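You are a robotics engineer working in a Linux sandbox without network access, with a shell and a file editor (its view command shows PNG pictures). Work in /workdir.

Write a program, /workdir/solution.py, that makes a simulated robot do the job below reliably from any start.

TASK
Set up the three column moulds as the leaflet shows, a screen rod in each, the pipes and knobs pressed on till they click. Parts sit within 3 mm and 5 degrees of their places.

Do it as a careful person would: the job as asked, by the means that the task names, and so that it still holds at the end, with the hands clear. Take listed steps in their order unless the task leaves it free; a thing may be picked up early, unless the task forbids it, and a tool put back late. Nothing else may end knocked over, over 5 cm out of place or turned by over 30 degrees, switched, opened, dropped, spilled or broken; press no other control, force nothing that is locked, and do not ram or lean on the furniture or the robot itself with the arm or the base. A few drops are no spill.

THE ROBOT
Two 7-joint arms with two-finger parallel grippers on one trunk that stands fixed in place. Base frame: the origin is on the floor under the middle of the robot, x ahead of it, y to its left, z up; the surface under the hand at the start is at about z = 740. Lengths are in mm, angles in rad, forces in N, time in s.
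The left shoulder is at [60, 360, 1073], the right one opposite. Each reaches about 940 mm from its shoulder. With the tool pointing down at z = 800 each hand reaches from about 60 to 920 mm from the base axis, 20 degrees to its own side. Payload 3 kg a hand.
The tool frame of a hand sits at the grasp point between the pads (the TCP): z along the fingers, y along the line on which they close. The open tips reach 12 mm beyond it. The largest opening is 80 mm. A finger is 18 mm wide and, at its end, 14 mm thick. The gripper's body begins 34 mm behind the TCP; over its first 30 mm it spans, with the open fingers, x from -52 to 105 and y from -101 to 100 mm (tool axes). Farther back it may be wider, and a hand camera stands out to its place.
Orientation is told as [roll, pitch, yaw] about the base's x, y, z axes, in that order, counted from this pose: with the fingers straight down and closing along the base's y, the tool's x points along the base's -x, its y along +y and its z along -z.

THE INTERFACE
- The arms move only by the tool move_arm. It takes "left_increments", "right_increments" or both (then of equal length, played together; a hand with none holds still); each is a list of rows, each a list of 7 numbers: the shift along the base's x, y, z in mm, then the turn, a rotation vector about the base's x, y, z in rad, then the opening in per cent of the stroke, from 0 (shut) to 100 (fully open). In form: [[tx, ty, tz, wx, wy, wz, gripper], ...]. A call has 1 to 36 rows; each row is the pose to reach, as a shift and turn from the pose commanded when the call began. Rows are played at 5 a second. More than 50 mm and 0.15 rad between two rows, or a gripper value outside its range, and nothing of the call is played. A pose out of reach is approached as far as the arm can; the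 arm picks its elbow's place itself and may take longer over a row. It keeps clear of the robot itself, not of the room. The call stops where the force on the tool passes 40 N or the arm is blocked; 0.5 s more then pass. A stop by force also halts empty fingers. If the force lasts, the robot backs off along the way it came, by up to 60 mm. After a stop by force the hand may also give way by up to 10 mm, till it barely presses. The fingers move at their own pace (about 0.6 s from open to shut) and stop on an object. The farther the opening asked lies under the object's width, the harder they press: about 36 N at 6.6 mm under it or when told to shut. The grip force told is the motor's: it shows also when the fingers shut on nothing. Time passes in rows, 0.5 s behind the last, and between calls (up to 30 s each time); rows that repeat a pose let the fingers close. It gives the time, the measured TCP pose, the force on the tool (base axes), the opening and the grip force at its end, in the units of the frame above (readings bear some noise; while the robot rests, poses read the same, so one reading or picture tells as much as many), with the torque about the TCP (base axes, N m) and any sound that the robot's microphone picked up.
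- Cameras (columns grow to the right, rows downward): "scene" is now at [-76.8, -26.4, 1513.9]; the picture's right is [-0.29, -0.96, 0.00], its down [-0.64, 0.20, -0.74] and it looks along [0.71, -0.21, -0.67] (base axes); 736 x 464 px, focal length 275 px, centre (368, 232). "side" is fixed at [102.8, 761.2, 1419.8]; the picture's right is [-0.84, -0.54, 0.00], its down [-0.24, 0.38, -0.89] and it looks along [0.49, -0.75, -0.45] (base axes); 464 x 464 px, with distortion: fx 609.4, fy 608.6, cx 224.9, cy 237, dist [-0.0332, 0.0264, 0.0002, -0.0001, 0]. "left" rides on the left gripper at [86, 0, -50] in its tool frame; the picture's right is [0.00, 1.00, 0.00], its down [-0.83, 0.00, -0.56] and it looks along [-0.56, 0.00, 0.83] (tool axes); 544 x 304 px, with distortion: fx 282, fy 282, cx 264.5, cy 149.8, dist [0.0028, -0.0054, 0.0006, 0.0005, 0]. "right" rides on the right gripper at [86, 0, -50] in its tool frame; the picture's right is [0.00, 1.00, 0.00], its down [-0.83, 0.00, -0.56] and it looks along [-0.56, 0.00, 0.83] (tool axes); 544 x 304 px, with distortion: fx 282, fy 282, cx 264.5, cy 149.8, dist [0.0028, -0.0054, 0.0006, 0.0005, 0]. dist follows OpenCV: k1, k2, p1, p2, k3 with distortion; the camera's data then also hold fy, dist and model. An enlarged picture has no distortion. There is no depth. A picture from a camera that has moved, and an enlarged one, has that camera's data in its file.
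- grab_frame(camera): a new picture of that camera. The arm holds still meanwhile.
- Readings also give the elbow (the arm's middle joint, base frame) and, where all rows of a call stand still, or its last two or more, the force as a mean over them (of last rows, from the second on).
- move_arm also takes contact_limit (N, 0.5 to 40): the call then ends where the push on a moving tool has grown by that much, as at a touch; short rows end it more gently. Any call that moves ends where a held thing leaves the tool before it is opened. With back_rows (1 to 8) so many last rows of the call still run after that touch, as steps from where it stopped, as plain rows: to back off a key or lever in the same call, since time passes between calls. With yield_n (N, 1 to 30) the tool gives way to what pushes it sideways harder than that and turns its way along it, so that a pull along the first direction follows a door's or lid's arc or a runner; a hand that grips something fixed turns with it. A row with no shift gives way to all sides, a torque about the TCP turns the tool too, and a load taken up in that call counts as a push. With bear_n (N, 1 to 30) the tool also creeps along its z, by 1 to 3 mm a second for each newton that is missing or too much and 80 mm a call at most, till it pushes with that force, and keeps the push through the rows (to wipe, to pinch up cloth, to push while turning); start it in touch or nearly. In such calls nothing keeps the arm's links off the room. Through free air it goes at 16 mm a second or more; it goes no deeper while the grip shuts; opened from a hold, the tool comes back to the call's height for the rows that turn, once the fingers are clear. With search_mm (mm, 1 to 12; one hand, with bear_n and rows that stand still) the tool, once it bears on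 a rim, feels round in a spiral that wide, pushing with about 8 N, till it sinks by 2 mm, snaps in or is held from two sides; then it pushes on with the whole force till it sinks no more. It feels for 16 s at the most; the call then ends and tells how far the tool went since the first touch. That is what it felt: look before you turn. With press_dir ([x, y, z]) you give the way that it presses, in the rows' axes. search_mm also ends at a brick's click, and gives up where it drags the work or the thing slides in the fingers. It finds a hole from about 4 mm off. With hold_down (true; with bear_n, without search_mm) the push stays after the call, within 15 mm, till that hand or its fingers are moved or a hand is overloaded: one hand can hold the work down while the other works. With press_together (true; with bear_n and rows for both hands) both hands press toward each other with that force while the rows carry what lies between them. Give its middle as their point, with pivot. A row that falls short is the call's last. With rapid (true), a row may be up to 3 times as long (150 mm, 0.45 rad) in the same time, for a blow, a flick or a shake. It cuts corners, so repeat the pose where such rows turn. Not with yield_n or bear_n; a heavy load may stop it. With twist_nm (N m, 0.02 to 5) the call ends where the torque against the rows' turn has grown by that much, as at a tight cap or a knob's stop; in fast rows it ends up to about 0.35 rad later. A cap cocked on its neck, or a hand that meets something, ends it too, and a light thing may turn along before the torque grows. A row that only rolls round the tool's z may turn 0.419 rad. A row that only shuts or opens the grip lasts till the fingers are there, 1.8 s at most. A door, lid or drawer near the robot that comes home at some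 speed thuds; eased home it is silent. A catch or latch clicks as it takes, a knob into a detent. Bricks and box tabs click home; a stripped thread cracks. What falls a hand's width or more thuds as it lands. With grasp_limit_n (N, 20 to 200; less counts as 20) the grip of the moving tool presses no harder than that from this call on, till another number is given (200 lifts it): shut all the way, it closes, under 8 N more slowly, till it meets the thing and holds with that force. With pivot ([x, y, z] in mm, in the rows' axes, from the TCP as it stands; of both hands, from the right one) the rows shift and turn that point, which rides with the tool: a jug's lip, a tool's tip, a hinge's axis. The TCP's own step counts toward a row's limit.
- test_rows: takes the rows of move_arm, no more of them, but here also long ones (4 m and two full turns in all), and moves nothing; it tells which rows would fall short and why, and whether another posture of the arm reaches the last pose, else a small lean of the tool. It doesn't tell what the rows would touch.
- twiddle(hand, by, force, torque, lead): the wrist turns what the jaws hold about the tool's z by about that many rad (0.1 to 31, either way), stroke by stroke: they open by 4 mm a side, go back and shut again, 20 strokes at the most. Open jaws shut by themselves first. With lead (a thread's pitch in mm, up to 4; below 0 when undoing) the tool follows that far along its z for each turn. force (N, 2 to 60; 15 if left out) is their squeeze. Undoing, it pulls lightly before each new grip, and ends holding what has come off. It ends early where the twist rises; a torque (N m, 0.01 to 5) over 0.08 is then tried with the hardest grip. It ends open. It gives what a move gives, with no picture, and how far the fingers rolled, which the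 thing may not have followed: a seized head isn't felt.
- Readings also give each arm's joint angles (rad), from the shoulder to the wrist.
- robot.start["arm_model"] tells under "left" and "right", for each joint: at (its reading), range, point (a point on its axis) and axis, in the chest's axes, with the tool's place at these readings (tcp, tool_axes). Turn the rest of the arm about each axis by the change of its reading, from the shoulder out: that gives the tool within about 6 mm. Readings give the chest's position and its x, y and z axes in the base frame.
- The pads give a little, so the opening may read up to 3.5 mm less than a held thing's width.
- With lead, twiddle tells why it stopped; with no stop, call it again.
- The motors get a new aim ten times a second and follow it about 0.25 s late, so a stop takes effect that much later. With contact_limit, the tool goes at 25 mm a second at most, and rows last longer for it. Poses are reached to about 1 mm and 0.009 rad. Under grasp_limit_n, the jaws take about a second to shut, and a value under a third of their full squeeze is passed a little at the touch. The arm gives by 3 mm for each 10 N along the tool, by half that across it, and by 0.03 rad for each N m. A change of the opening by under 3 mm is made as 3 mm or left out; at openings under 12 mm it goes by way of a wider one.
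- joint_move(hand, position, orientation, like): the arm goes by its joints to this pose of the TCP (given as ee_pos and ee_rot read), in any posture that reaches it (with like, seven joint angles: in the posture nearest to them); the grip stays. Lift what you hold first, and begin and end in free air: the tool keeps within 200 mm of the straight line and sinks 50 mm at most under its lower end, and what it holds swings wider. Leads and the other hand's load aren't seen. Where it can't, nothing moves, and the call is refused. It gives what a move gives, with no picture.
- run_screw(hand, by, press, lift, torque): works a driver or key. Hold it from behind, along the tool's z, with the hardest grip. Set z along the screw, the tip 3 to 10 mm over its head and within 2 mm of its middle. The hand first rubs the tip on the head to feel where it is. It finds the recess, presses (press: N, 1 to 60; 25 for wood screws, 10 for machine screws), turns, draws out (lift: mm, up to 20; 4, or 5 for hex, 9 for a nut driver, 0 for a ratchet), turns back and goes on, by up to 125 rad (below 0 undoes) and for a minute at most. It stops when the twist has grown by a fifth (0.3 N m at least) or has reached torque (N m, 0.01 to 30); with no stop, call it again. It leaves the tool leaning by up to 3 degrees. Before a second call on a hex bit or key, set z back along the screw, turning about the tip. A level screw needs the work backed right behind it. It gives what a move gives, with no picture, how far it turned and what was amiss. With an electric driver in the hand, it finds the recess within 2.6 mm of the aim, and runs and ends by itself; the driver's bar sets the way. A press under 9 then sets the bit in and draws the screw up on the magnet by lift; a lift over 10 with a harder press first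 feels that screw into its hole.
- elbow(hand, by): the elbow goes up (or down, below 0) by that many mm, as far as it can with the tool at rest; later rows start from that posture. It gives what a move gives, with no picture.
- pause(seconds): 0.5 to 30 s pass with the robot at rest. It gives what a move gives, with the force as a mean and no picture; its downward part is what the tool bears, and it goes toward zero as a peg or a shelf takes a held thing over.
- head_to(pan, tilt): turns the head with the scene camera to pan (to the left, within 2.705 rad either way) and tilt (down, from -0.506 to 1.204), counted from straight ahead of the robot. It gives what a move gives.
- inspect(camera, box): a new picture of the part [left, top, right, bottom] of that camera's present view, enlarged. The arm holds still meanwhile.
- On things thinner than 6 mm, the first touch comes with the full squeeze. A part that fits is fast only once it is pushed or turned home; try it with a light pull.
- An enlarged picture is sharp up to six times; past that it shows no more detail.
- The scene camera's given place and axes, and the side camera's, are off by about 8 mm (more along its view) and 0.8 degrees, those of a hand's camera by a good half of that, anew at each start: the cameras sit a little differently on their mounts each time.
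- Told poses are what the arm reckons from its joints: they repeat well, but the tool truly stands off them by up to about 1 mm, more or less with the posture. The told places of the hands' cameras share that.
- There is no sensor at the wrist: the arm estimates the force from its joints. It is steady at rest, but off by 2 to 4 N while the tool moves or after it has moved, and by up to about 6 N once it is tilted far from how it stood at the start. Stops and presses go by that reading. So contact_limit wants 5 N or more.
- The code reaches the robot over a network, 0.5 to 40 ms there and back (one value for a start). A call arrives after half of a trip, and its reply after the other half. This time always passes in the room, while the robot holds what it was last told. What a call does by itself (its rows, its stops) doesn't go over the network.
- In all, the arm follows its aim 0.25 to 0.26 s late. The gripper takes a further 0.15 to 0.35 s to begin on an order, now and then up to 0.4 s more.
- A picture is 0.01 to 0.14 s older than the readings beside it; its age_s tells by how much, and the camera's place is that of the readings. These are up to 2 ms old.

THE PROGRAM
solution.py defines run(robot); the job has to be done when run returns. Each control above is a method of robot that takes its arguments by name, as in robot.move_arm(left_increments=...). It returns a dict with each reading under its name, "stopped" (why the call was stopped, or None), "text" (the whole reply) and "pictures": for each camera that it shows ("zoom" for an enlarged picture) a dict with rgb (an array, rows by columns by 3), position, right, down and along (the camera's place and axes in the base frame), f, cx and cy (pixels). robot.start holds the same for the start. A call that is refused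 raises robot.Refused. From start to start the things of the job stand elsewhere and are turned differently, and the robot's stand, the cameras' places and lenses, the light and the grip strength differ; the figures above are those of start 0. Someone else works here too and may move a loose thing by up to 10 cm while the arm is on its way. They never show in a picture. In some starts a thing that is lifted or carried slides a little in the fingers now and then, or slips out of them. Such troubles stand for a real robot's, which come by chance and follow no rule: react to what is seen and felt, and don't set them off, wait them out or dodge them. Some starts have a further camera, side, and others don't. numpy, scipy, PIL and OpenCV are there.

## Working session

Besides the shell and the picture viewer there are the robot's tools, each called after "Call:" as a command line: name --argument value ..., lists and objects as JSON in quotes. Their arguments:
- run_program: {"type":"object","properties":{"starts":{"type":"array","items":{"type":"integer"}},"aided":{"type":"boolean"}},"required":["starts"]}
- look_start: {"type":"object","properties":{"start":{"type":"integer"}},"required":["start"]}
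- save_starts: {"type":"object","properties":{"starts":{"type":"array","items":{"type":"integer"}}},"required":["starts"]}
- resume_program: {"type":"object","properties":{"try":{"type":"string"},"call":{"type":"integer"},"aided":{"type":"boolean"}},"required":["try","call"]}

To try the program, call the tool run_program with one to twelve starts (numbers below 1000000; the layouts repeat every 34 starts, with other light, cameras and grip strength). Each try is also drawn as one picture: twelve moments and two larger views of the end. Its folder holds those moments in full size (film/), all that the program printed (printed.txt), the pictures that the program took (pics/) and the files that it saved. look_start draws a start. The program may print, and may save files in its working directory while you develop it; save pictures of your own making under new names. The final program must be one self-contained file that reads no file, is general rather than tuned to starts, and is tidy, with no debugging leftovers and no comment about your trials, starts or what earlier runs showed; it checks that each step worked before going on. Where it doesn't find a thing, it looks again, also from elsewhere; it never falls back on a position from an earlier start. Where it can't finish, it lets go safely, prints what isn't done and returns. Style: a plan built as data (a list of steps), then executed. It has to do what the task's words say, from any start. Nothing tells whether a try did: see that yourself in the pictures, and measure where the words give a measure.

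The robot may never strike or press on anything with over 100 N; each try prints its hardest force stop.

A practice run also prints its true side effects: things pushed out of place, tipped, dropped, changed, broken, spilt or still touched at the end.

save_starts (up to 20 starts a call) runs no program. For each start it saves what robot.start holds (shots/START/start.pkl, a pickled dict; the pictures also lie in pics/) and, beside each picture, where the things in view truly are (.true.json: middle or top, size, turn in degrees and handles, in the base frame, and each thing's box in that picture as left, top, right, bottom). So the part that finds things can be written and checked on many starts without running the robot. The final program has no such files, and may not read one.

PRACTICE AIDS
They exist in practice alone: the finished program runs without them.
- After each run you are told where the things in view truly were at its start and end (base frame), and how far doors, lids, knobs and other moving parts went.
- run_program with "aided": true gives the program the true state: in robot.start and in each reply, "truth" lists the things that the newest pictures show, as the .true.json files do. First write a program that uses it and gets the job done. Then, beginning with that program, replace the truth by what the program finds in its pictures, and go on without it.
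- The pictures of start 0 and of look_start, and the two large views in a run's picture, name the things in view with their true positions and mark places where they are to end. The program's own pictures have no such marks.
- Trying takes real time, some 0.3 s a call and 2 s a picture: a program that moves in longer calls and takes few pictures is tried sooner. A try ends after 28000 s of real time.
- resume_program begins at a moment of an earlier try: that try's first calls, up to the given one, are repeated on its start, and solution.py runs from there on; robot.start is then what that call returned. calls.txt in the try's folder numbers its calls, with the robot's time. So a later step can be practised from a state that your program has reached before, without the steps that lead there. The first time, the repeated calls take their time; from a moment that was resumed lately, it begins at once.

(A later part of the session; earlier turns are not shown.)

```bash
cd /workdir; wc -l src/*.py; cat src/a_shapes.py src/b_vision.py
```

```text
  223 src/a_shapes.py
  336 src/b_vision.py
  166 src/c_bench.py
  295 src/d_arm.py
  256 src/e_plan.py
  375 src/f_job.py
 1651 total
"""Sets up the three column moulds: bungs, pipes, yoke, screen rods, lids and knobs.

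Lengths are in mm and poses are 4 x 4 matrices in the robot's base frame. The parts are found
by fitting their outlines to pictures from the hand cameras, which are first calibrated on the
fixed base plate. Each part is looked at again between the fingers and over its place.
"""
from collections import Counter, namedtuple
from contextlib import suppress
from itertools import islice, product, takewhile

import cv2
import numpy as np
from numpy.linalg import inv, norm
from scipy import ndimage
from scipy.spatial import ConvexHull, cKDTree
from scipy.spatial.transform import Rotation

BENCH = 740.0


# ---------------------------------------------------------------- geometry

def shift(x=0.0, y=0.0, z=0.0):
    pose = np.eye(4)
    pose[:3, 3] = x, y, z
    return pose


def spin(x=0.0, y=0.0, z=0.0):
    pose = np.eye(4)
    pose[:3, :3] = Rotation.from_rotvec([x, y, z]).as_matrix()
    return pose


def turn_of(pose):
    return Rotation.from_matrix(pose[:3, :3]).as_rotvec()


def place_of(pose):
    return pose[:3, 3].copy()


def distance(first, second):
    return norm(first[:2, 3] - second[:2, 3])


def tilt_of(pose):
    return np.arccos(np.clip(pose[2, 2], -1, 1))


def heading_of(pose):
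    return np.arctan2(-pose[0, 1], pose[1, 1])


def apply(pose, points):
    return np.asarray(points) @ pose[:3, :3].T + pose[:3, 3]


def ramp(value, low, high):
    return np.clip((value - low) / (high - low), 0, 1)


def wrap(angle, period=2 * np.pi):
    return (angle + period / 2) % period - period / 2


DOWN = np.diag([-1.0, 1.0, -1.0, 1.0])


def tool_pose(x, y, z, yaw=0.0, lean=0.0):
    """The tool pointing down, leant about the line on which the fingers close."""
    return shift(x, y, z) @ spin(z=yaw) @ spin(y=lean) @ DOWN


def circle(radius, z, x=0.0, y=0.0):
    angle = np.linspace(0, 2 * np.pi, 64, endpoint=False)
    return np.c_[x + radius * np.cos(angle), y + radius * np.sin(angle), np.full(64, float(z))]


def lathe(profile, x=0.0, y=0.0):
    return np.vstack([circle(radius, z, x, y) for radius, z in profile])


def cuboid(xs, ys, zs):
    return np.array(list(product(xs, ys, zs)), float)


def skin(corners, step=5.0):
    """Points spread over the surface of a convex piece."""
    planes = np.unique(ConvexHull(corners).equations.round(3), axis=0)
    axes = [np.linspace(a, b, int((b - a) / step) + 2)
            for a, b in zip(corners.min(0), corners.max(0))]
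    grid = cuboid(*axes)
    heights = grid @ planes[:, :3].T + planes[:, 3]
    height = heights.max(1)
    onto = grid - height[:, None] * planes[heights.argmax(1), :3]
    return onto[abs(height) < step / 2]


def resample(loop, step):
    closed = np.vstack([loop, loop[:1]])
    along = np.r_[0, np.cumsum(norm(np.diff(closed, axis=0), axis=1))]
    marks = np.linspace(0, along[-1], max(12, int(along[-1] / step)), endpoint=False)
    return np.column_stack([np.interp(marks, along, column) for column in closed.T])


# ---------------------------------------------------------------- the parts

# Colours, told by log red/green (a), log blue/green (b) and log brightness (v), all counted
# from the colour of the bench.
TINTS = {
    "orange": lambda a, b, v: ramp(a, 0.35, 0.6) * ramp(b, -0.1, -0.3),
    "ochre": lambda a, b, v: ramp(a, 0.15, 0.3) * ramp(a, 0.7, 0.55) * ramp(b, -0.25, -0.45),
    "pink": lambda a, b, v: ramp(a, 0.2, 0.45) * ramp(b, -0.15, 0.0),
    "blue": lambda a, b, v: ramp(b - a, 0.15, 1.0) - 0.4 * ramp(b - a, 0.1, -0.3),
    "green": lambda a, b, v: ramp(a + b, -0.15, -0.35) * ramp(a, 0.02, -0.08),
    "black": lambda a, b, v: ramp(v, -0.1, -1.8),
    "pale": lambda a, b, v: ramp(a - b, 0.07, 0.17) * ramp(a - b, 0.65, 0.45)
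    * ramp(a, 0.0, 0.05) * ramp(v, -0.25, 0.45),
    "bright": lambda a, b, v: 2.5 * v,
}

# A way to hold a part: the width between the pads, the gap left on each side before closing,
# the least height of the finger tips above the part's foot, the place along the part, the turn
# of the hand, how far the fingers stay short of the middle, and whether the part can be set in
# its place when held so.
Hold = namedtuple("Hold", "width gap low y yaw short final", defaults=(0.0, 0.0, 0.0, True))
ROUND = tuple(np.radians(np.arange(0, 360, 7.5)))


class Shape:
    """A part as convex pieces, with bores through it and rims that show on its faces.

    When it has fallen over it comes to rest in one of its `lies` (degrees from upright), and is
    taken by one of its `waists`. Let go within `sway` degrees of upright, it rights itself.
    """

    def __init__(self, name, tint, pieces, level, metal=(), bores=(), rims=(), holds=(),
                 turns=ROUND, lies=(), waists=(), sway=0):
        self.name, self.tint, self.level, self.body, self.metal = name, tint, level, pieces, metal
        self.pieces = [(piece, tint) for piece in pieces] + [(piece, None) for piece in metal]
        self.bores, self.rims, self.holds, self.turns = bores, rims, holds, turns
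        self.lies, self.waists, self.sway = np.radians(lies), waists, np.radians(sway)
        self.round = turns is ROUND
        self.corners = np.vstack([*pieces, *metal])
        self.cloud = np.vstack([skin(piece) for piece, _ in self.pieces])
        self.height = self.corners[:, 2].max()

    def lie(self, tilt):
        """The pose in which the part touches the ground at a tilt, its middle over the origin."""
        pose = spin(y=tilt) @ shift(z=-self.height / 2)
        return shift(z=-apply(pose, self.corners)[:, 2].min()) @ pose


def bore(radius, low, high, y=0.0):
    return circle(radius, low, y=y), circle(radius, high, y=y)


# A rim is a circle, the side of it that is brighter (1 inside, -1 outside), and the way it faces.
PITCH, POST, PLATE = 80.0, 128.0, 18.0
SOCKETS = (PITCH, 0.0, -PITCH)
BASE = Shape(
    "base", "green", [cuboid((-37.85, 37.85), (-144.8, 144.8), (0.6, PLATE))], PLATE,
    metal=[lathe(profile, y=y) for y in (POST, -POST)
           for profile in ([(8, PLATE), (8, 90)], [(4, 90), (4, 104), (2, 107.2)])],
    rims=[(circle(15.5, PLATE, y=y), -1, 1) for y in SOCKETS]
    + [(circle(3.75, PLATE + 1.7, x, y), 1, 1) for x in (28, -28) for y in (135, -135)],
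    turns=(0, np.pi))
BUNG = Shape(
    "bung", "orange",
    [lathe([(13, 0), (15, 2), (15, 10)]), lathe([(27, 10), (28, 11), (28, 21), (27, 22)]),
     lathe([(22, 22), (22, 30), (19.5, 34)])], 19,
    holds=[Hold(44, 9, 24), Hold(56, 9, 13), Hold(44, 9, 24, short=2, final=False),
           Hold(56, 9, 10, short=8, final=False)],
    lies=(36, 90, 123, 180), waists=[Hold(56, 9, 6)], sway=50)
PIPE = Shape(
    "pipe", "pale", [lathe([(24.7, 0), (25, 0.3), (25, 109.7), (24.7, 110)])], 110,
    bores=[bore(22.3, 0, 110)], rims=[(circle(22.3, 110), -1, 1), (circle(22.3, 0), -1, -1)],
    holds=[Hold(50, 9, 84)], lies=(90,), waists=[Hold(50, 9, 80)], sway=8)
YOKE = Shape(
    "yoke", "ochre",
    [cuboid((-11.8, 11.8), ys, (0, 10))
     for ys in ((-140.7, -108), (-52, -28), (28, 52), (108, 140.7))]
    + [lathe([(32.1, 0), (33, 0.9), (33, 9.1), (32.1, 10)], y=y) for y in SOCKETS], 8,
    bores=[bore(26, 0.9, 9.1, y) for y in SOCKETS] + [bore(5.2, 0, 10, y) for y in (POST, -POST)],
    holds=[Hold(66, 7, 2.5, yaw=np.pi / 2)]
    + [Hold(31, 9, 2.5, PITCH / 2, yaw, final=False) for yaw in (0, np.pi)],
    turns=(0, np.pi))
ROD = Shape(
    "rod", "pink", [lathe([(21.5, 0), (21.5, 4)])], 3,
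    metal=[lathe([(3, 4), (3, 139), (1.5, 142)])], holds=[Hold(6, 12, 106)],
    lies=(97.8,), waists=[Hold(6, 8, low) for low in (68, 35, 95)], sway=6)
LID = Shape(
    "lid", "blue",
    [lathe([(19.8, 0), (21.8, 2.8), (21.8, 8)]), lathe([(27, 8), (28, 9), (28, 19), (27, 20)])], 15,
    rims=[(circle(3.7, 20), -1, 1)], holds=[Hold(56, 9, 11)],
    lies=(90, 180), waists=[Hold(56, 9, 3)], sway=50)
KNOB = Shape(
    "knob", "black",
    [lathe([(11.2, 0), (11.5, 0.5), (11.5, 13), (10.4, 17.5), (7.3, 20.5), (2.6, 22)])], 11,
    holds=[Hold(23, 9, 3)], lies=(90,), waists=[Hold(23, 9, 0)], sway=25)
KIT = {PIPE: 3, ROD: 3, YOKE: 1, BUNG: 3, LID: 3, KNOB: 3}


class Thing:
    def __init__(self, shape, pose):
        self.shape, self.pose = shape, pose
        self.seated = shape is BASE

    def cloud(self):
        return apply(self.pose, self.shape.cloud)

    def middle(self):
        return apply(self.pose, (0, 0, self.shape.height / 2))

    def fallen(self):
        return self.shape.round and tilt_of(self.pose) > 0.45


def finger_boxes(opening):
    return [((-x, x), tuple(sorted((side * opening / 2, side * (opening / 2 + thick)))), zs)
            for side in (1, -1) for x, thick, zs in ((9, 15, (-6, 12)), (10.5, 28, (-34, -6)))]


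# ---------------------------------------------------------------- vision

CELL = 2.0
XS, YS = np.arange(480, 1040, CELL), np.arange(-880, 320, CELL)
CELLS = np.stack(np.meshgrid(XS, YS, [0.0], indexing="ij"), -1)[:, :, 0].astype(np.float32)
Edges = namedtuple("Edges", "points slopes gaps weights clear metal")


class Match(namedtuple("Match", "seen share")):
    """How much of a thing's outline a view can judge, and the share of that which it shows."""

    @property
    def merit(self):
        return self.seen * self.share


def fill(image, outline, value):
    corners = np.int32(np.clip(outline, -2e4, 2e4) * 16)
    cv2.fillConvexPoly(image, corners, value, shift=4)


def hull_of(pixels):
    return cv2.convexHull(np.float32(pixels), returnPoints=False)[:, 0]


def blot(size, hulls, holes):
    """The mask of some convex outlines, less what shows through both ends of each hole."""
    mask = np.zeros(size, np.uint8)
    for hull in hulls:
        fill(mask, hull, 1)
    for ends in holes:
        first, second = (blot(size, [end], ()) for end in ends)
        mask[cv2.erode(first & second, np.ones((2, 2))) > 0] = 0
    return mask


def sample(image, pixels):
    pixels = np.float32(np.clip(pixels, -1e4, 1e4))
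    return cv2.remap(image, pixels[..., 0], pixels[..., 1], cv2.INTER_LINEAR,
                     borderMode=cv2.BORDER_REPLICATE)


class Camera:
    """What is learnt about a hand's camera: how it is off its told pose, and the bench's colour."""

    def __init__(self):
        self.error = np.eye(4)
        self.bench = None


class View:
    """A picture with the pose of the camera and of the fingers that show in it."""

    def __init__(self, camera, picture, tool, opening):
        self.camera, self.tool = camera, tool
        self.f = picture["f"]
        self.centre = np.array([picture["cx"], picture["cy"]]) - 0.5
        rgb = np.ascontiguousarray(picture["rgb"])
        if picture.get("dist") is not None:
            lens = np.array([[self.f, 0, self.centre[0]], [0, self.f, self.centre[1]], [0, 0, 1]])
            maps = cv2.initUndistortRectifyMap(lens, np.array(picture["dist"], float), None, lens,
                                               rgb.shape[1::-1], cv2.CV_32FC2)[0]
            rgb = sample(rgb, maps)
        self.rgb, self.size = np.float32(rgb), rgb.shape[:2]
        axes = np.column_stack([picture[name] for name in ("right", "down", "along")])
        self.told = shift(*picture["position"]) @ spin(*turn_of(axes))
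        self.fingers = [apply(tool, cuboid(*(np.add(span, (-1.5, 1.5)) for span in box)))
                        for box in finger_boxes(opening)]
        if camera.bench is None:
            camera.bench = self.bench_colour()
        self.bench = camera.bench
        a, b, v = self.colours(cv2.blur(self.rgb, (3, 3))[::3, ::3])
        bare = np.hypot(a, b) < 0.06
        if bare.mean() > 0.05:
            self.bench = camera.bench * np.exp(np.clip(np.median(v[bare]), -0.4, 0.5))

    def pose(self):
        return self.told @ self.camera.error

    def project(self, points):
        """The pixels at which points show; those behind the camera land far outside."""
        local = apply(inv(self.pose()), points)
        return self.centre + self.f * local[..., :2] / np.maximum(local[..., 2:], 2.0)

    def ground(self, pixels, height):
        """The points at a height that show at some pixels."""
        pose, flat = self.pose(), (pixels - self.centre) / self.f
        rays = flat @ pose[:3, :2].T + pose[:3, 2]
        return pose[:3, 3] + rays * (height - pose[2, 3]) / np.minimum(rays[..., 2:], -0.01)

    def grain(self, thing):
        """The size of a pixel at a thing."""
        return norm(place_of(thing.pose) - place_of(self.pose())) / self.f

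    def inside(self, pixels, margin=0):
        return ((pixels > margin) & (pixels < np.array(self.size[::-1]) - 1 - margin)).all(-1)

    def bench_colour(self):
        pixels = self.project(CELLS[40:180:3, ::3] + (0, 0, BENCH))
        colours = sample(cv2.blur(self.rgb, (3, 3)), pixels)[self.inside(pixels)]
        logs = np.log(colours + 6)
        hues = logs[:, ::2] - logs[:, 1:2]
        crowd = cKDTree(hues).query_ball_point(hues, 0.04, return_length=True)
        return np.median(colours[norm(hues - hues[crowd.argmax()], axis=1) < 0.06], axis=0)

    def colours(self, rgb):
        red, green, blue = np.moveaxis(np.log((rgb + 6) / (self.bench + 6)), -1, 0)
        return red - green, blue - green, (red + green + blue) / 3

    def mask(self, thing, pieces):
        corners = [self.project(apply(thing.pose, piece)) for piece in pieces]
        holes = [[self.project(apply(thing.pose, end)) for end in ends]
                 for ends in thing.shape.bores]
        return blot(self.size, [pixels[hull_of(pixels)] for pixels in corners], holes)

    def cover(self, things):
        """For each pixel, the top height of the tallest piece or finger that shows in it."""
        tops = np.zeros(self.size, np.float32)
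        for thing in things:
            if not self.inside(self.project(thing.cloud()[::7]), -30).any():
                continue
            pieces = [piece for piece, _ in thing.shape.pieces]
            for group in [pieces] if thing.shape.bores else [[piece] for piece in pieces]:
                top = apply(thing.pose, np.vstack(group))[:, 2].max()
                np.maximum(tops, self.mask(thing, group) * np.float32(top), out=tops)
        for finger in self.fingers:
            pixels = self.project(finger)
            fill(tops, pixels[hull_of(pixels)], 1e4)
        return cv2.dilate(tops, np.ones((5, 5)))

    def outline(self, thing):
        """Yields the tint, points, pixels and outward normals of a thing's edges in this view."""
        shape, eye = thing.shape, place_of(self.pose())
        loops = []
        for piece, tint in shape.pieces:
            points = apply(thing.pose, piece)
            loops.append((points[hull_of(self.project(points))], 1, tint))
        loops += [(apply(thing.pose, end), -1, shape.tint) for ends in shape.bores for end in ends]
        for rim, side, facing in shape.rims:
            points = apply(thing.pose, rim)
            if facing * (eye - points[0]) @ thing.pose[:3, 2] > 0:
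                loops.append((points, side, "bright"))
        own = self.mask(thing, [piece for piece, _ in shape.pieces])
        step = np.clip(5 * self.grain(thing), 0.6, 1.5) * (1 if shape.round else 1.6)
        groups = {}
        for loop, side, tint in loops:
            points = resample(loop, step)
            pixels = self.project(points)
            ahead = np.roll(pixels, -1, 0) - np.roll(pixels, 1, 0)
            normals = ahead[:, ::-1] * (1, -1) / (norm(ahead, axis=1)[:, None] + 1e-9)
            normals *= side * np.sign(((pixels - pixels.mean(0)) * normals).sum())
            free = sample(own, (pixels + 2 * normals)[None])[0] == 0
            groups.setdefault(tint, []).append(
                np.c_[points, pixels, normals][free | (tint == "bright")])
        for tint, parts in groups.items():
            table = np.vstack(parts)
            if len(table):
                yield tint, table[:, :3], table[:, 3:5], table[:, 5:]

    def edges(self, thing, window, cover):
        """Looks for the thing's edges within a window (mm) of where its pose puts them."""
        to_camera, found, total = inv(self.pose()), [], 0
        for tint, points, pixels, normals in self.outline(thing):
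            total += len(points) * (tint is not None)
            keep = self.inside(pixels, 4) & (sample(cover, pixels[None])[0] < points[:, 2] + 3)
            if not keep.any():
                continue
            points, pixels, normals = points[keep], pixels[keep], normals[keep]
            local = apply(to_camera, points)
            grain = local[:, 2] / self.f
            gaps, weights, clear = self.search(pixels, normals, window / np.median(grain), tint)
            slopes = np.c_[normals, -(normals * local[:, :2]).sum(1) / local[:, 2]]
            metal = np.full(len(points), tint is None)
            found.append((points, slopes, gaps * grain, weights, clear, metal))
        if not found:
            return None, 0.0
        edges = Edges(*(np.concatenate(column) for column in zip(*found)))
        return edges, edges.clear.sum() / max(total, 1)

    def search(self, pixels, normals, window, tint):
        """The offset of the best edge along each normal, its weight, and whether it tells."""
        window = max(window, 1.5)
        steps = np.arange(-window - 4, window + 4.1, 0.5)
        lines = pixels[:, None] + steps[:, None] * normals[:, None]
        across = (normals[:, ::-1] * (1, -1))[:, None]
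        profile = sum(sample(self.rgb, lines + k * across) for k in (-1, 0, 1)) / 3
        rise = 2 * norm(ndimage.gaussian_filter1d(profile, 1.6, axis=1, order=1), axis=2)
        contrast, clear = np.ones_like(rise), np.zeros(len(pixels), bool)
        if tint:
            level = ndimage.uniform_filter1d(TINTS[tint](*self.colours(profile)), 3, axis=1)
            contrast = np.clip(np.roll(level, 5, 1) - np.roll(level, -5, 1), 0, 1)
            middle = len(steps) // 2
            clear = (level[:, middle + 5:].min(1) < 0.5) | (tint == "bright")
        before, after = np.roll(rise, 1, 1), np.roll(rise, -1, 1)
        peak = (rise >= before) & (rise > after) & (abs(steps) <= window + 1)
        merit = peak * np.sqrt(rise) * (contrast + 0.05) * np.exp(-0.5 * (steps / window) ** 2)
        best = np.arange(len(pixels)), merit.argmax(1)
        bend = np.minimum(before[best] - 2 * rise[best] + after[best], -1e-6)
        gaps = steps[best[1]] + np.clip(0.25 * (before[best] - after[best]) / bend, -0.5, 0.5)
        weights = peak[best] * ramp(rise[best], 1.0, 5.0) * ramp(contrast[best], 0.02, 0.3)
        return gaps, weights, clear | (weights > 0.5) & (tint is not None)

    def match(self, thing, others, metal=False):
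        """How well a thing's coloured pieces, or else its metal ones, show where it is put."""
        near = max(0.7, 1.1 * self.grain(thing))
        cover = self.cover([other for other in others if other is not thing])
        edges, seen = self.edges(thing, near, cover)
        judged = [] if edges is None else edges.metal if metal else edges.clear
        if np.sum(judged) < 12:
            return Match(0.0, 0.0)
        shows = (abs(edges.gaps) < near) & (edges.weights > 0.3)
        return Match(1.0 if metal else seen, shows[judged].mean())

    def unknown(self, tint, known):
        """How far each pixel has a tint, where no known thing accounts for it."""
        return np.clip(2 * TINTS[tint](*self.colours(self.rgb)), 0, 1) * (self.cover(known) == 0)

    def from_above(self, image, height):
        """An image of this view laid onto the grid of cells at a height, and where it is valid."""
        pixels = self.project(CELLS + np.float32((0, 0, height)))
        return sample(np.float32(image), pixels), self.inside(pixels)


def fit(views, things, others, spread, windows, frame=None, camera_spread=(0,) * 6):
    """Moves things, and the camera if it is given a spread, till the outlines lie on the edges.

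    A spread tells how far each of three shifts and three turns is expected to be off, along the
    base's axes at the thing's foot unless a frame is given.
    """
    camera, error = views[0].camera, views[0].camera.error
    starts = [thing.pose for thing in things]
    frames = [shift(*place_of(pose)) if frame is None else frame for pose in starts]
    scale = np.r_[camera_spread, np.tile(spread, len(things))]
    covers = {(view, thing): view.cover([other for other in others if other is not thing])
              for view in views for thing in things}
    state = np.zeros(len(scale))
    for window in windows:
        rows, gaps, weights = [], [], []
        for (view, thing), cover in covers.items():
            edges, _ = view.edges(thing, window, cover)
            if edges is None:
                continue
            k = things.index(thing)
            own = edges.slopes @ view.pose()[:3, :3].T @ frames[k][:3, :3]
            block = np.zeros((len(own), len(scale)))
            block[:, :3] = -edges.slopes
            block[:, 3:6] = -np.cross(apply(inv(view.pose()), edges.points), edges.slopes)
            block[:, 6 * k + 6:6 * k + 9] = own
            block[:, 6 * k + 9:6 * k + 12] = np.cross(apply(inv(frames[k]), edges.points), own)
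            rows.append(block * scale)
            gaps.append(edges.gaps)
            weights.append(edges.weights * np.where(edges.metal, 0.3, 1))
        if not rows:
            return
        rows, gaps, weights = np.vstack(rows), np.concatenate(gaps), np.concatenate(weights)
        step = np.zeros(len(scale))
        for slack in (1.0, 0.5, 0.3, 0.3):
            trust = 4 * weights / (1 + ((gaps - rows @ step) / (slack * window)) ** 2)
            trust /= max(1.0, window) ** 2
            step = np.linalg.solve(rows.T * trust @ rows + np.eye(len(scale)),
                                   rows.T * trust @ gaps - state)
        state += step
        moves = [shift(*move[:3]) @ spin(*move[3:]) for move in (state * scale).reshape(-1, 6)]
        camera.error = error @ moves[0]
        for thing, start, axes, move in zip(things, starts, frames, moves[1:]):
            thing.pose = axes @ move @ inv(axes) @ start


def template(shape, pose):
    """A filter that answers to the shape seen from above, with other colours round it."""
    half = int((norm(apply(pose, shape.cloud)[:, :2], axis=1).max() + 12) / CELL)

    def flat(points):
        return apply(pose, points)[:, 1::-1] / CELL + half

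    pieces = [flat(piece) for piece, tint in shape.pieces if tint]
    body = blot((2 * half + 1,) * 2, [piece[hull_of(piece)] for piece in pieces],
                [[flat(end) for end in ends] for ends in shape.bores])
    away = ndimage.distance_transform_edt(body == 0) * CELL
    border = (away > 3) & (away < 11)
    return np.float32(body / body.sum() - border / border.sum())


def candidates(view, shape, known, allowed=True, most=6):
    """Likely poses of a shape standing on the bench, the best first."""
    image, valid = view.from_above(view.unknown(shape.tint, known), BENCH + shape.level)
    image *= valid
    poses = [spin(z=yaw) for yaw in ([0] if shape.round else np.radians(np.arange(-90, 90, 4)))]
    scores = np.array([cv2.filter2D(image, -1, template(shape, pose)) for pose in poses])
    best, found = scores.max(0) * allowed, []
    while len(found) < most and best.max() > 0.15:
        i, j = np.unravel_index(best.argmax(), best.shape)
        found.append(shift(XS[i], YS[j], BENCH) @ poses[scores[:, i, j].argmax()])
        cv2.circle(best, (int(j), int(i)), int((20 if shape.round else 50) / CELL), 0, -1)
    return found



def centroid(mask):
    moments = cv2.moments(mask, binaryImage=True)
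    return np.array([moments["m10"], moments["m01"]]) / moments["m00"]


def explain(view, shape, patch, valid):
    """The poses, standing or fallen, in which a shape covers a patch of the picture best."""
    headings = np.linspace(0, 2 * np.pi, max(24, int(0.6 * np.ptp(shape.corners))), endpoint=False)
    centre, found = centroid(patch), []
    for tilt in (0, *shape.lies):
        rated = []
        for heading in headings[:1 if shape.round and tilt % np.pi == 0 else None]:
            thing = Thing(shape, shift(z=BENCH) @ spin(z=heading) @ shape.lie(tilt))
            middle = apply(thing.pose, np.vstack(shape.body).mean(0))
            target, now = view.ground(centre, middle[2]), middle
            for _ in range(2):
                thing.pose = shift(*target - now) @ thing.pose
                mask = view.mask(thing, shape.body) & valid
                now = view.ground(centroid(mask), middle[2]) if mask.any() else target
            rated.append(((mask & patch).sum() / (mask | patch).sum(), thing.pose))
        rated.sort(key=lambda pair: -pair[0])
        found += rated[:20 if shape.metal else 4]
    best = max(overlap for overlap, _ in found)
    return [pose for overlap, pose in found if overlap > max(0.45, best - 0.2)]


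def guesses(view, shape, known, valid):
    """Poses in which a shape would account for the patches of its colour in a view."""
    valid = np.uint8(valid & (view.cover(known) == 0))
    tinted = cv2.morphologyEx(np.uint8(view.unknown(shape.tint, known) > 0.5), cv2.MORPH_CLOSE,
                              np.ones((3, 3)))
    _, labels, stats, centres = cv2.connectedComponentsWithStats(tinted & valid)
    grains = norm(view.ground(centres, BENCH) - place_of(view.pose()), axis=1) / view.f
    widths = np.sort(np.ptp(np.vstack(shape.body), axis=0))
    sizes = stats[:, cv2.CC_STAT_AREA] * grains ** 2 / (widths[1] * widths[2])
    return [pose for label in np.nonzero((sizes > 0.06) & (sizes < 2))[0] if label
            for pose in explain(view, shape, np.uint8(labels == label), valid)]
```

```bash
cd /workdir; cat src/c_bench.py src/d_arm.py
```

```text
# ---------------------------------------------------------------- the bench

RESTING, LEANING = (5, 5, 0, 0, 0, 0.08), (5, 5, 8, 0.2, 0.2, 0.1)
CLUTTER_HEIGHT = 72.0
SHEET_SLOPE = 1.8


class Bench:
    """Where the base and the parts are, and what else stands on the bench."""

    def __init__(self, base):
        self.base, self.things = base, [base]
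        self.front, self.back = np.full(len(YS), XS[0]), np.full(len(YS), XS[-1])
        self.clutter = np.zeros((0, 3))

    def loose(self, shape=None):
        return [thing for thing in self.things
                if not thing.seated and shape in (None, thing.shape)]

    def missing(self, shape):
        return KIT[shape] - sum(thing.shape is shape for thing in self.things)

    def cloud(self, without=()):
        return np.vstack([self.clutter]
                         + [thing.cloud() for thing in self.things if thing not in without])

    def holds(self, points, margin=0.0):
        """Whether points lie over the open part of the bench."""
        column = np.clip(np.int32((points[..., 1] - YS[0]) / CELL), 0, len(YS) - 1)
        x = points[..., 0]
        return (x > self.front[column] + margin) & (x < self.back[column] - margin)

    def find_edges(self, views):
        """Finds how far the bare bench reaches to the front and to the back."""
        parts = cKDTree(self.cloud()[:, :2])
        bare = parts.query(CELLS[..., :2], distance_upper_bound=8)[0] < 8
        for view in views:
            image, valid = view.from_above(self.sort_pixels(view)[0], BENCH)
            bare |= valid & (image > 0.5)
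        labels, _ = ndimage.label(ndimage.binary_opening(bare, np.ones((3, 3))))
        bare = labels == np.bincount(labels[labels > 0]).argmax()
        back = ndimage.grey_closing(np.where(bare, XS[:, None], XS[0]).max(0), 45)
        self.back = ndimage.grey_opening(back, 25)
        front = np.where(bare, XS[:, None], XS[-1]).min(0)
        self.front = ndimage.grey_opening(front, 45)

    @staticmethod
    def sort_pixels(view):
        """Masks of bare bench and of brown card, which lies flat."""
        a, b, v = view.colours(cv2.GaussianBlur(view.rgb, (0, 0), 1.2))
        bare = (a - b < 0.07 + 0.3 * np.clip(v, 0, 0.3)) & (a - b > -0.4) & (abs(a + b) < 0.2)
        return bare, (a - b > 0.5) & (v > 0)

    def map_clutter(self, views):
        """Makes a cloud of all that is no part: boxes, card, and the sheets that lean behind."""
        shape = CELLS.shape[:2]
        seen, bare, card = (np.zeros((2, *shape), bool) for _ in range(3))
        for view in views:
            shown = view.cover(self.things) == 0
            layers = np.dstack([shown, *self.sort_pixels(view)])
            for k, height in enumerate((0, CLUTTER_HEIGHT)):
                image, valid = view.from_above(layers, BENCH + height)
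                valid &= image[..., 0] > 0.9
                seen[k] |= valid
                bare[k] |= valid & (image[..., 1] > 0.5)
                card[k] |= valid & (image[..., 2] > 0.5)
        within, patch = self.holds(CELLS, 4), np.ones((9, 9))
        solid = seen & ~bare & ~card
        feet = ndimage.binary_opening(solid[0] & within, patch)
        boxes = ndimage.binary_opening(solid[1], patch) & within
        boxes &= ndimage.maximum_filter(feet, (23, 9), origin=(-9, 0))
        labels, count = ndimage.label(boxes)
        cells = [np.argwhere(labels == label + 1)[:, ::-1] for label in range(count)]
        boxes = blot(shape, [some[hull_of(some)] for some in cells if len(some) > 400], ())
        heights = np.clip((XS[:, None] - self.back) * SHEET_SLOPE, 0, 304)
        heights[:, self.back <= XS[0]] = 304
        heights[:, seen[0].mean(0) < 0.1] = 0
        heights = np.maximum(heights, 2.0 * ndimage.binary_opening(card[0] & ~bare[0], patch))
        heights = np.maximum(heights, CLUTTER_HEIGHT * boxes)
        tops = ndimage.maximum_filter(heights, 3)[::4, ::4, None]
        lows = ndimage.minimum_filter(tops, 3)
        levels = np.arange(0, 300, 8.0)
        i, j, k = np.nonzero((tops > 0) & (levels <= tops) & (levels > lows - 8))
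        self.clutter = np.c_[XS[4 * i], YS[4 * j], BENCH + levels[k]]

    def locate(self, views, thing, instead=None):
        """Fits a thing that rests on the bench to the views, and tells how well it matches."""
        others = [other for other in self.things if other is not instead]
        fit(views, [thing], others, RESTING, (6, 4, 2.5, 1.5, 1))
        return max((view.match(thing, others) for view in views), key=lambda match: match.merit)

    def confirm(self, views, things):
        """Looks for things where they were, and forgets those that are plainly gone."""
        for thing in things:
            near = [view for view in views if view.match(thing, self.things).seen > 0.3]
            if not near:
                continue
            trial = Thing(thing.shape, thing.pose)
            match = self.locate(near, trial, thing)
            if match.share > 0.55:
                thing.pose = trial.pose
            elif match.seen > 0.55 and match.share < 0.4:
                self.things.remove(thing)

    def search(self, views, least=0.35):
        """Looks for the parts whose places are not known."""
        for shape in filter(self.missing, KIT):
            trials = []
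            for view in views:
                for pose in candidates(view, shape, self.things, self.holds(CELLS, -10)):
                    trial = Thing(shape, pose)
                    trials.append((self.locate([view], trial), trial))
            for match, trial in sorted(trials, key=lambda pair: -pair[0].merit):
                if (self.missing(shape) and match.share > 0.72 and match.merit > least
                        and self.has_room(trial)):
                    self.locate(views, trial)
                    self.things.append(trial)

    def guesses(self, view, shape):
        pixels = np.moveaxis(np.indices(view.size)[::-1], 0, -1)
        return guesses(view, shape, self.things, self.holds(view.ground(pixels, BENCH)))

    def suspects(self, view, shape):
        """What may be a missing part, standing or fallen, the likeliest first."""
        poses = candidates(view, shape, self.things, self.holds(CELLS, -10))
        trials = [Thing(shape, pose) for pose in poses + self.guesses(view, shape)]
        rated = [(self.locate([view], trial), trial) for trial in trials]
        found = []
        for match, trial in sorted(rated, key=lambda pair: -pair[0].merit):
            if (match.share > 0.55 and match.merit > 0.3 and self.has_room(trial)
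                    and all(norm(trial.middle() - other.middle()) > 20 + shape.height
                            for other in found)):
                found.append(trial)
        return found

    def rate(self, views, thing):
        """The share of a thing's outline that several views show where it is put."""
        matches = [view.match(thing, self.things, metal) for view in views
                   for metal in {False, bool(thing.shape.metal)}]
        return sum(match.merit for match in matches) / (sum(match.seen for match in matches) + 0.1)

    def identify(self, views, suspect):
        """Tells from close views how a suspect lies, and adds it if it is the part."""
        shape = suspect.shape
        trials = [Thing(shape, pose) for view in views for pose in self.guesses(view, shape)]
        trials = [suspect] + [trial for trial in trials
                              if norm(trial.middle() - suspect.middle()) < 30 + shape.height]
        for spread in (RESTING, LEANING):
            for trial in trials:
                fit(views, [trial], self.things, spread, (9, 6, 4, 2.5, 1.5, 1, 0.7))
            trials = sorted(trials, key=lambda trial: 0.03 * trial.fallen()
                            - self.rate(views, trial))[:10]
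            share = self.rate(views, trials[0])
            if share > 0.8:
                break
        if share > 0.62 and self.has_room(trials[0]):
            self.things.append(trials[0])

    def has_room(self, thing):
        """Whether a thing could be where it seems to be, without sharing space with another."""
        solid = self.cloud()
        gaps = cKDTree(solid[solid[:, 2] > BENCH + 3]).query(thing.cloud())[0]
        over = self.clutter[self.clutter[:, 2] > BENCH + 3, :2] - thing.middle()[:2]
        return (gaps < 3).mean() < 0.06 and not (norm(over, axis=1) < 6).any()


# ---------------------------------------------------------------- the arms

class Trouble(Exception):
    """A step went wrong; the bench is looked at again and the step is tried anew."""


class Stuck(Exception):
    """The job cannot go on."""


CAMERA_PLACE = (86.1, 0.0, -50.3)
WIDEST, HARDEST_PRESS = 80.0, 33.0
ROW_SHIFT, ROW_TURN, SLOW = 45.0, 0.13, 18.0
# The hand's body, a block on its side and its camera, as boxes in the tool frame.
BODY = [((-25, 25), (-104, 104), (-64, -34)), ((-35, 35), (-104, 104), (-100, -64)),
        ((-56, -25), (-20, 20), (-85, -47)), ((25, 113), (-20, 20), (-88, -46))]
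FLANGE, WRIST_OFFSET, STRETCH, LINK_RADIUS, YAW_MIDDLE, YAW_PLAY = 207, 88, 719.4, 56, 0.76, 2.68
ROOMY, FAR = 18.0, 30.0
# Hands and loads cross the bench this high above it, over the tallest loose part.
CRUISE = 158.0


def box_gap(points, boxes):
    """The least distance from points to boxes, told up to FAR."""
    low, high = np.moveaxis(np.array(boxes, float), -1, 0)
    points = points[((points > low.min(0) - FAR) & (points < high.max(0) + FAR)).all(1)][:, None]
    outside = np.maximum(np.maximum(low - points, points - high), 0)
    return np.sqrt((outside ** 2).sum(-1).min(initial=FAR ** 2))


def line_gap(points, start, end):
    way, points = end - start, points - start
    along = np.clip(points @ way / (way @ way), 0, 1)
    return np.sqrt(((points - along[:, None] * way) ** 2).sum(1).min(initial=1e6))


def lift_off_bench(tool, opening):
    """How far a tool has to be raised for the fingers and the hand to stay off the bench."""
    lifts = [0.0]
    for boxes, margin in ((finger_boxes(opening), 2.5), (BODY, 5.5)):
        lowest = (np.array(boxes) * tool[2, :3, None]).min(2).sum(1).min()
        lifts.append(BENCH + margin - tool[2, 3] - lowest)
    return max(lifts)


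def unit(vector):
    return vector / norm(vector)


class Arm:
    """One arm with its hand and camera, and the part that it holds."""

    def __init__(self, robot, side):
        self.robot, self.side, self.reply = robot, side, robot.start
        self.sign = 1 if side == "left" else -1
        self.shoulder = np.add(robot.start["chest position"], (60, 360 * self.sign, 0))
        self.camera, self.wide = Camera(), robot.start["pictures"][side]
        self.bias = np.zeros(3)
        self.bias = self.wide["position"] - apply(self.pose(), CAMERA_PLACE)
        self.aim, self.opening = self.pose(), WIDEST
        self.load = self.held = self.hold = None
        self.snapped = False

    def reading(self, name):
        return np.array(self.reply[f"{self.side}_{name}"], float)

    def pose(self):
        roll, pitch, yaw = self.reading("ee_rot")
        place = shift(*self.reading("ee_pos") + self.bias)
        return place @ spin(z=yaw) @ spin(y=pitch) @ spin(x=roll) @ DOWN

    def grips(self, hold):
        return hold.width - 5 < self.reading("gripper_width") < hold.width + 3

    # -- where the arm can be

    def wrist(self, tool):
        along = tool[:3, 2]
        flange = tool[:3, 3] - FLANGE * along
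        out = flange - self.shoulder
        return flange - WRIST_OFFSET * unit(out - along * (out @ along))

    def yaw(self, tool):
        """The hand's heading, and how far that is from the middle of the last joint's range."""
        x, y, _ = tool[:3, 3] - self.shoulder
        middle = np.arctan2(y, x) - self.sign * YAW_MIDDLE
        off = wrap(heading_of(tool) - middle)
        return middle + off, abs(off)

    def slack(self, tool):
        """How much farther than this pose the arm could stretch; below zero if out of reach."""
        return STRETCH - norm(self.wrist(tool) - self.shoulder)

    def clearance(self, tool, opening, cloud):
        """The least distance from hand, wrist and forearm to a cloud; zero if on the bench."""
        boxes, wrist = BODY + finger_boxes(opening), self.wrist(tool)
        if lift_off_bench(tool, opening) > 0.5 or wrist[2] < BENCH + 65:
            return 0.0
        back = unit(self.shoulder - wrist)
        across = 75 * unit(np.cross(back, tool[:3, 2]))
        flange = apply(tool, (0, 0, -FLANGE))
        links = [(apply(tool, (0, 0, -150)), flange), (wrist - across, wrist + across),
                 (wrist, wrist + 150 * back)]
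        high_up = cloud[cloud[:, 2] > min(wrist[2], links[0][0][2]) - LINK_RADIUS - FAR - 20]
        return min(box_gap(apply(inv(tool), cloud), boxes),
                   *(line_gap(high_up, *link) - LINK_RADIUS for link in links))

    def sweep(self, start, end, bow=0.0, pace=ROW_SHIFT):
        """Poses from one to another, turning the way that the last joint allows."""
        ends = []
        for pose in (start, end):
            yaw = self.yaw(pose)[0]
            ends.append(np.r_[place_of(pose), yaw, turn_of(spin(z=-yaw) @ pose @ DOWN)])
        way = ends[1] - ends[0]
        rows = max((norm(way[:3]) + np.pi * bow) / pace, norm(way[3:]) / ROW_TURN)
        poses = []
        for share in np.linspace(0, 1, int(rows) + 2):
            now = ends[0] + share * way
            now[:2] += bow * np.sin(np.pi * share) * unit(self.shoulder[:2] - now[:2])
            poses.append(shift(*now[:3]) @ spin(z=now[3]) @ spin(*now[4:]) @ DOWN)
        return poses

    def lowest(self, tool):
        """The height of the lowest point of the fingers and of what they hold."""
        points = np.vstack([cuboid(*box) for box in finger_boxes(self.opening)])
        if self.load:
            points = np.vstack([points, apply(self.held, self.load.shape.cloud)])
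        return apply(tool, points)[:, 2].min()

    def cruising(self, tool):
        """A pose raised, if need be, to where the hand may cross the bench."""
        return self.within_reach(shift(z=max(BENCH + CRUISE - self.lowest(tool), 0)) @ tool)

    def leeway(self):
        """How far the load could slide down and still be held."""
        return self.load.shape.height - self.hold.low

    def passes(self, tool, opening, cloud):
        if self.slack(tool) < 0:
            return False
        if self.load:
            own = self.load.shape.cloud
            box = np.c_[own.min(0) - (0, 0, self.leeway()), own.max(0)]
            if box_gap(apply(inv(tool @ self.held), cloud), [box]) < 10:
                return False
        return self.clearance(tool, opening, cloud) > ROOMY

    def within_reach(self, tool, slack=1.5):
        """A pose drawn toward the shoulder till the arm has some slack."""
        for _ in range(3):
            inward = unit((self.shoulder - self.wrist(tool)) * (1, 1, 0))
            tool = shift(*inward * max(slack - self.slack(tool), 0)) @ tool
        return tool

    def route(self, goal, opening, cloud):
        """The lowest way up, across and down to a goal that keeps clear of a cloud."""
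        ends = [self.cruising(pose) for pose in (self.aim, goal)]
        slack = min(12, *map(self.slack, ends))
        for rise, bow in sorted(product(range(0, 330, 25), (0, 80, 160)), key=sum):
            level = min(pose[2, 3] for pose in ends) + rise
            tops = [shift(z=max(level - pose[2, 3], 0)) @ pose for pose in ends]
            across = [self.within_reach(pose, slack) for pose in self.sweep(*tops, bow)]
            if all(self.passes(pose, opening, cloud) for pose in across):
                marks = [self.aim, ends[0], *across, ends[1], goal]
                paces = [SLOW] + [ROW_SHIFT + 4] * (len(marks) - 3) + [SLOW]
                return [pose for start, end, pace in zip(marks, marks[1:], paces)
                        if not np.allclose(start, end, atol=0.002)
                        for pose in self.sweep(start, end, pace=pace)[1:]] or [goal]
        return None

    def reaches(self, stops):
        """Asks the robot whether its joints allow the way to each of some poses in turn."""
        marks = [self.aim] + [pose for stop in stops
                              for pose in (self.cruising(stop), stop, self.cruising(stop))]
        poses = [pose for start, end in zip(marks, marks[1:])
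                 for pose in self.sweep(start, end, pace=100)[:0:-4][::-1]]
        rows = {f"{self.side}_increments": [self.row(pose) for pose in poses[:36]]}
        try:
            return "fall short" not in self.robot.test_rows(**rows)["text"]
        except self.robot.Refused:
            return False

    # -- moving

    def row(self, pose):
        return np.r_[place_of(pose) - place_of(self.aim), turn_of(pose @ inv(self.aim)),
                     100 * self.opening / WIDEST].tolist()

    def play(self, poses, **options):
        """Moves through poses; tells why the move was stopped, if it was."""
        while poses:
            rows = list(takewhile(lambda row: norm(row[3:6]) < 2.6, map(self.row, poses[:36])))
            try:
                self.reply = self.robot.move_arm(**{f"{self.side}_increments": rows}, **options)
            except self.robot.Refused as refusal:
                raise Trouble(f"a move was refused ({refusal})") from refusal
            self.snapped |= any(line.startswith("heard") and "snap" in line
                                for line in self.reply["text"].splitlines())
            if self.reply["stopped"]:
                self.aim = self.pose()
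                return self.reply["stopped"]
            self.aim, poses = poses[len(rows) - 1], poses[len(rows):]
        return None

    def check_load(self):
        if self.load and not self.grips(self.hold):
            name, self.load = self.load.shape.name, None
            raise Trouble(f"the {name} left the fingers")

    def follow(self, poses):
        stopped = self.play(poses + poses[-1:])
        self.check_load()
        if stopped:
            raise Trouble(f"the {self.side} arm was stopped on its way")

    def go(self, goal):
        self.follow(self.sweep(self.aim, goal, pace=SLOW)[1:])

    def move(self, x=0.0, y=0.0, z=0.0):
        self.go(shift(x, y, z) @ self.aim)

    def nudge(self, goal):
        """Moves by what the readings tell to be missing to a goal."""
        now = self.pose()
        turned = spin(*turn_of(goal @ inv(now))) @ shift(*-place_of(self.aim)) @ self.aim
        self.go(shift(*place_of(self.aim) + place_of(goal) - place_of(now)) @ turned)

    def travel(self, goal, bench, opening=None):
        cloud = bench.cloud() if bench else np.zeros((0, 3))
        self.opening = self.opening if opening is None else opening
        if distance(self.aim, self.pose()) > 3 or abs(self.aim[2, 3] - self.pose()[2, 3]) > 3:
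            self.aim = self.pose()
        poses = self.route(goal, max(self.opening, self.reading("gripper_width")), cloud)
        if poses is None:
            raise Trouble(f"no clear way for the {self.side} arm")
        self.follow(poses)
        if norm(place_of(self.pose()) - place_of(goal)) > 2:
            self.nudge(goal)
        error = inv(goal) @ self.pose()
        if norm(place_of(error)) > 5 or norm(turn_of(error)) > 0.04:
            raise Trouble(f"the {self.side} arm fell short of its goal")

    def lower(self, depth, limit=7.0):
        """Goes straight down till it is there or touches something; tells if it got there."""
        goal, rest, stop = shift(z=-depth) @ self.aim, self.reading("force"), np.inf
        for _ in range(5):
            count = int(abs(self.aim[2, 3] - goal[2, 3]) / 5) + 1
            steps = np.linspace(self.aim[2, 3] - goal[2, 3], 0, count + 1)[1:]
            stopped = self.play([shift(z=step) @ goal for step in steps], contact_limit=limit)
            self.check_load()
            if not stopped:
                return True
            height = self.aim[2, 3]
            self.aim = shift(z=height - goal[2, 3]) @ goal
            if norm(self.reading("force") - rest) > 4 or height > stop - 1.5:
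                break
            stop = height
        return False

    def press(self):
        """Pushes straight down, a little harder each time, till something snaps; then eases off."""
        rest = self.aim
        for depth in np.arange(4, 45, 4):
            if self.snapped or self.reading("force")[2] > HARDEST_PRESS:
                break
            if self.play([shift(z=-depth + 2) @ rest, shift(z=-depth) @ rest]):
                break
        self.go(shift(z=self.pose()[2, 3] - self.aim[2, 3] - 1) @ self.aim)

    def set_opening(self, opening):
        self.opening = min(opening, WIDEST)
        self.play([self.aim] * 3)

    # -- looking

    def look(self, points=None):
        """Takes a picture, enlarged round some points if they are given."""
        tool, width = self.pose(), self.reading("gripper_width")
        if points is None:
            picture = self.robot.grab_frame(camera=self.side)["pictures"][self.side]
            return View(self.camera, picture, tool, width)
        mount = shift(*CAMERA_PLACE) @ spin(y=-0.596) @ spin(z=np.pi / 2) @ self.camera.error
        local = apply(inv(tool @ mount), points)
        pixels = self.wide["f"] * local[:, :2] / np.maximum(local[:, 2:], 2.0)
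        pixels += self.wide["cx"], self.wide["cy"]
        size = np.array(self.wide["rgb"].shape[1::-1])
        half = size / 2 * np.clip((np.ptp(np.clip(pixels, 0, size), axis=0) + 24) / size,
                                  1 / 6, 1).max()
        middle = (np.clip(pixels.min(0), 0, size) + np.clip(pixels.max(0), 0, size)) / 2
        middle = np.clip(middle, half, size - half)
        box = [int(round(edge)) for edge in (*middle - half, *middle + half)]
        picture = self.robot.inspect(camera=self.side, box=box)["pictures"]["zoom"]
        return View(self.camera, picture, tool, width)
```

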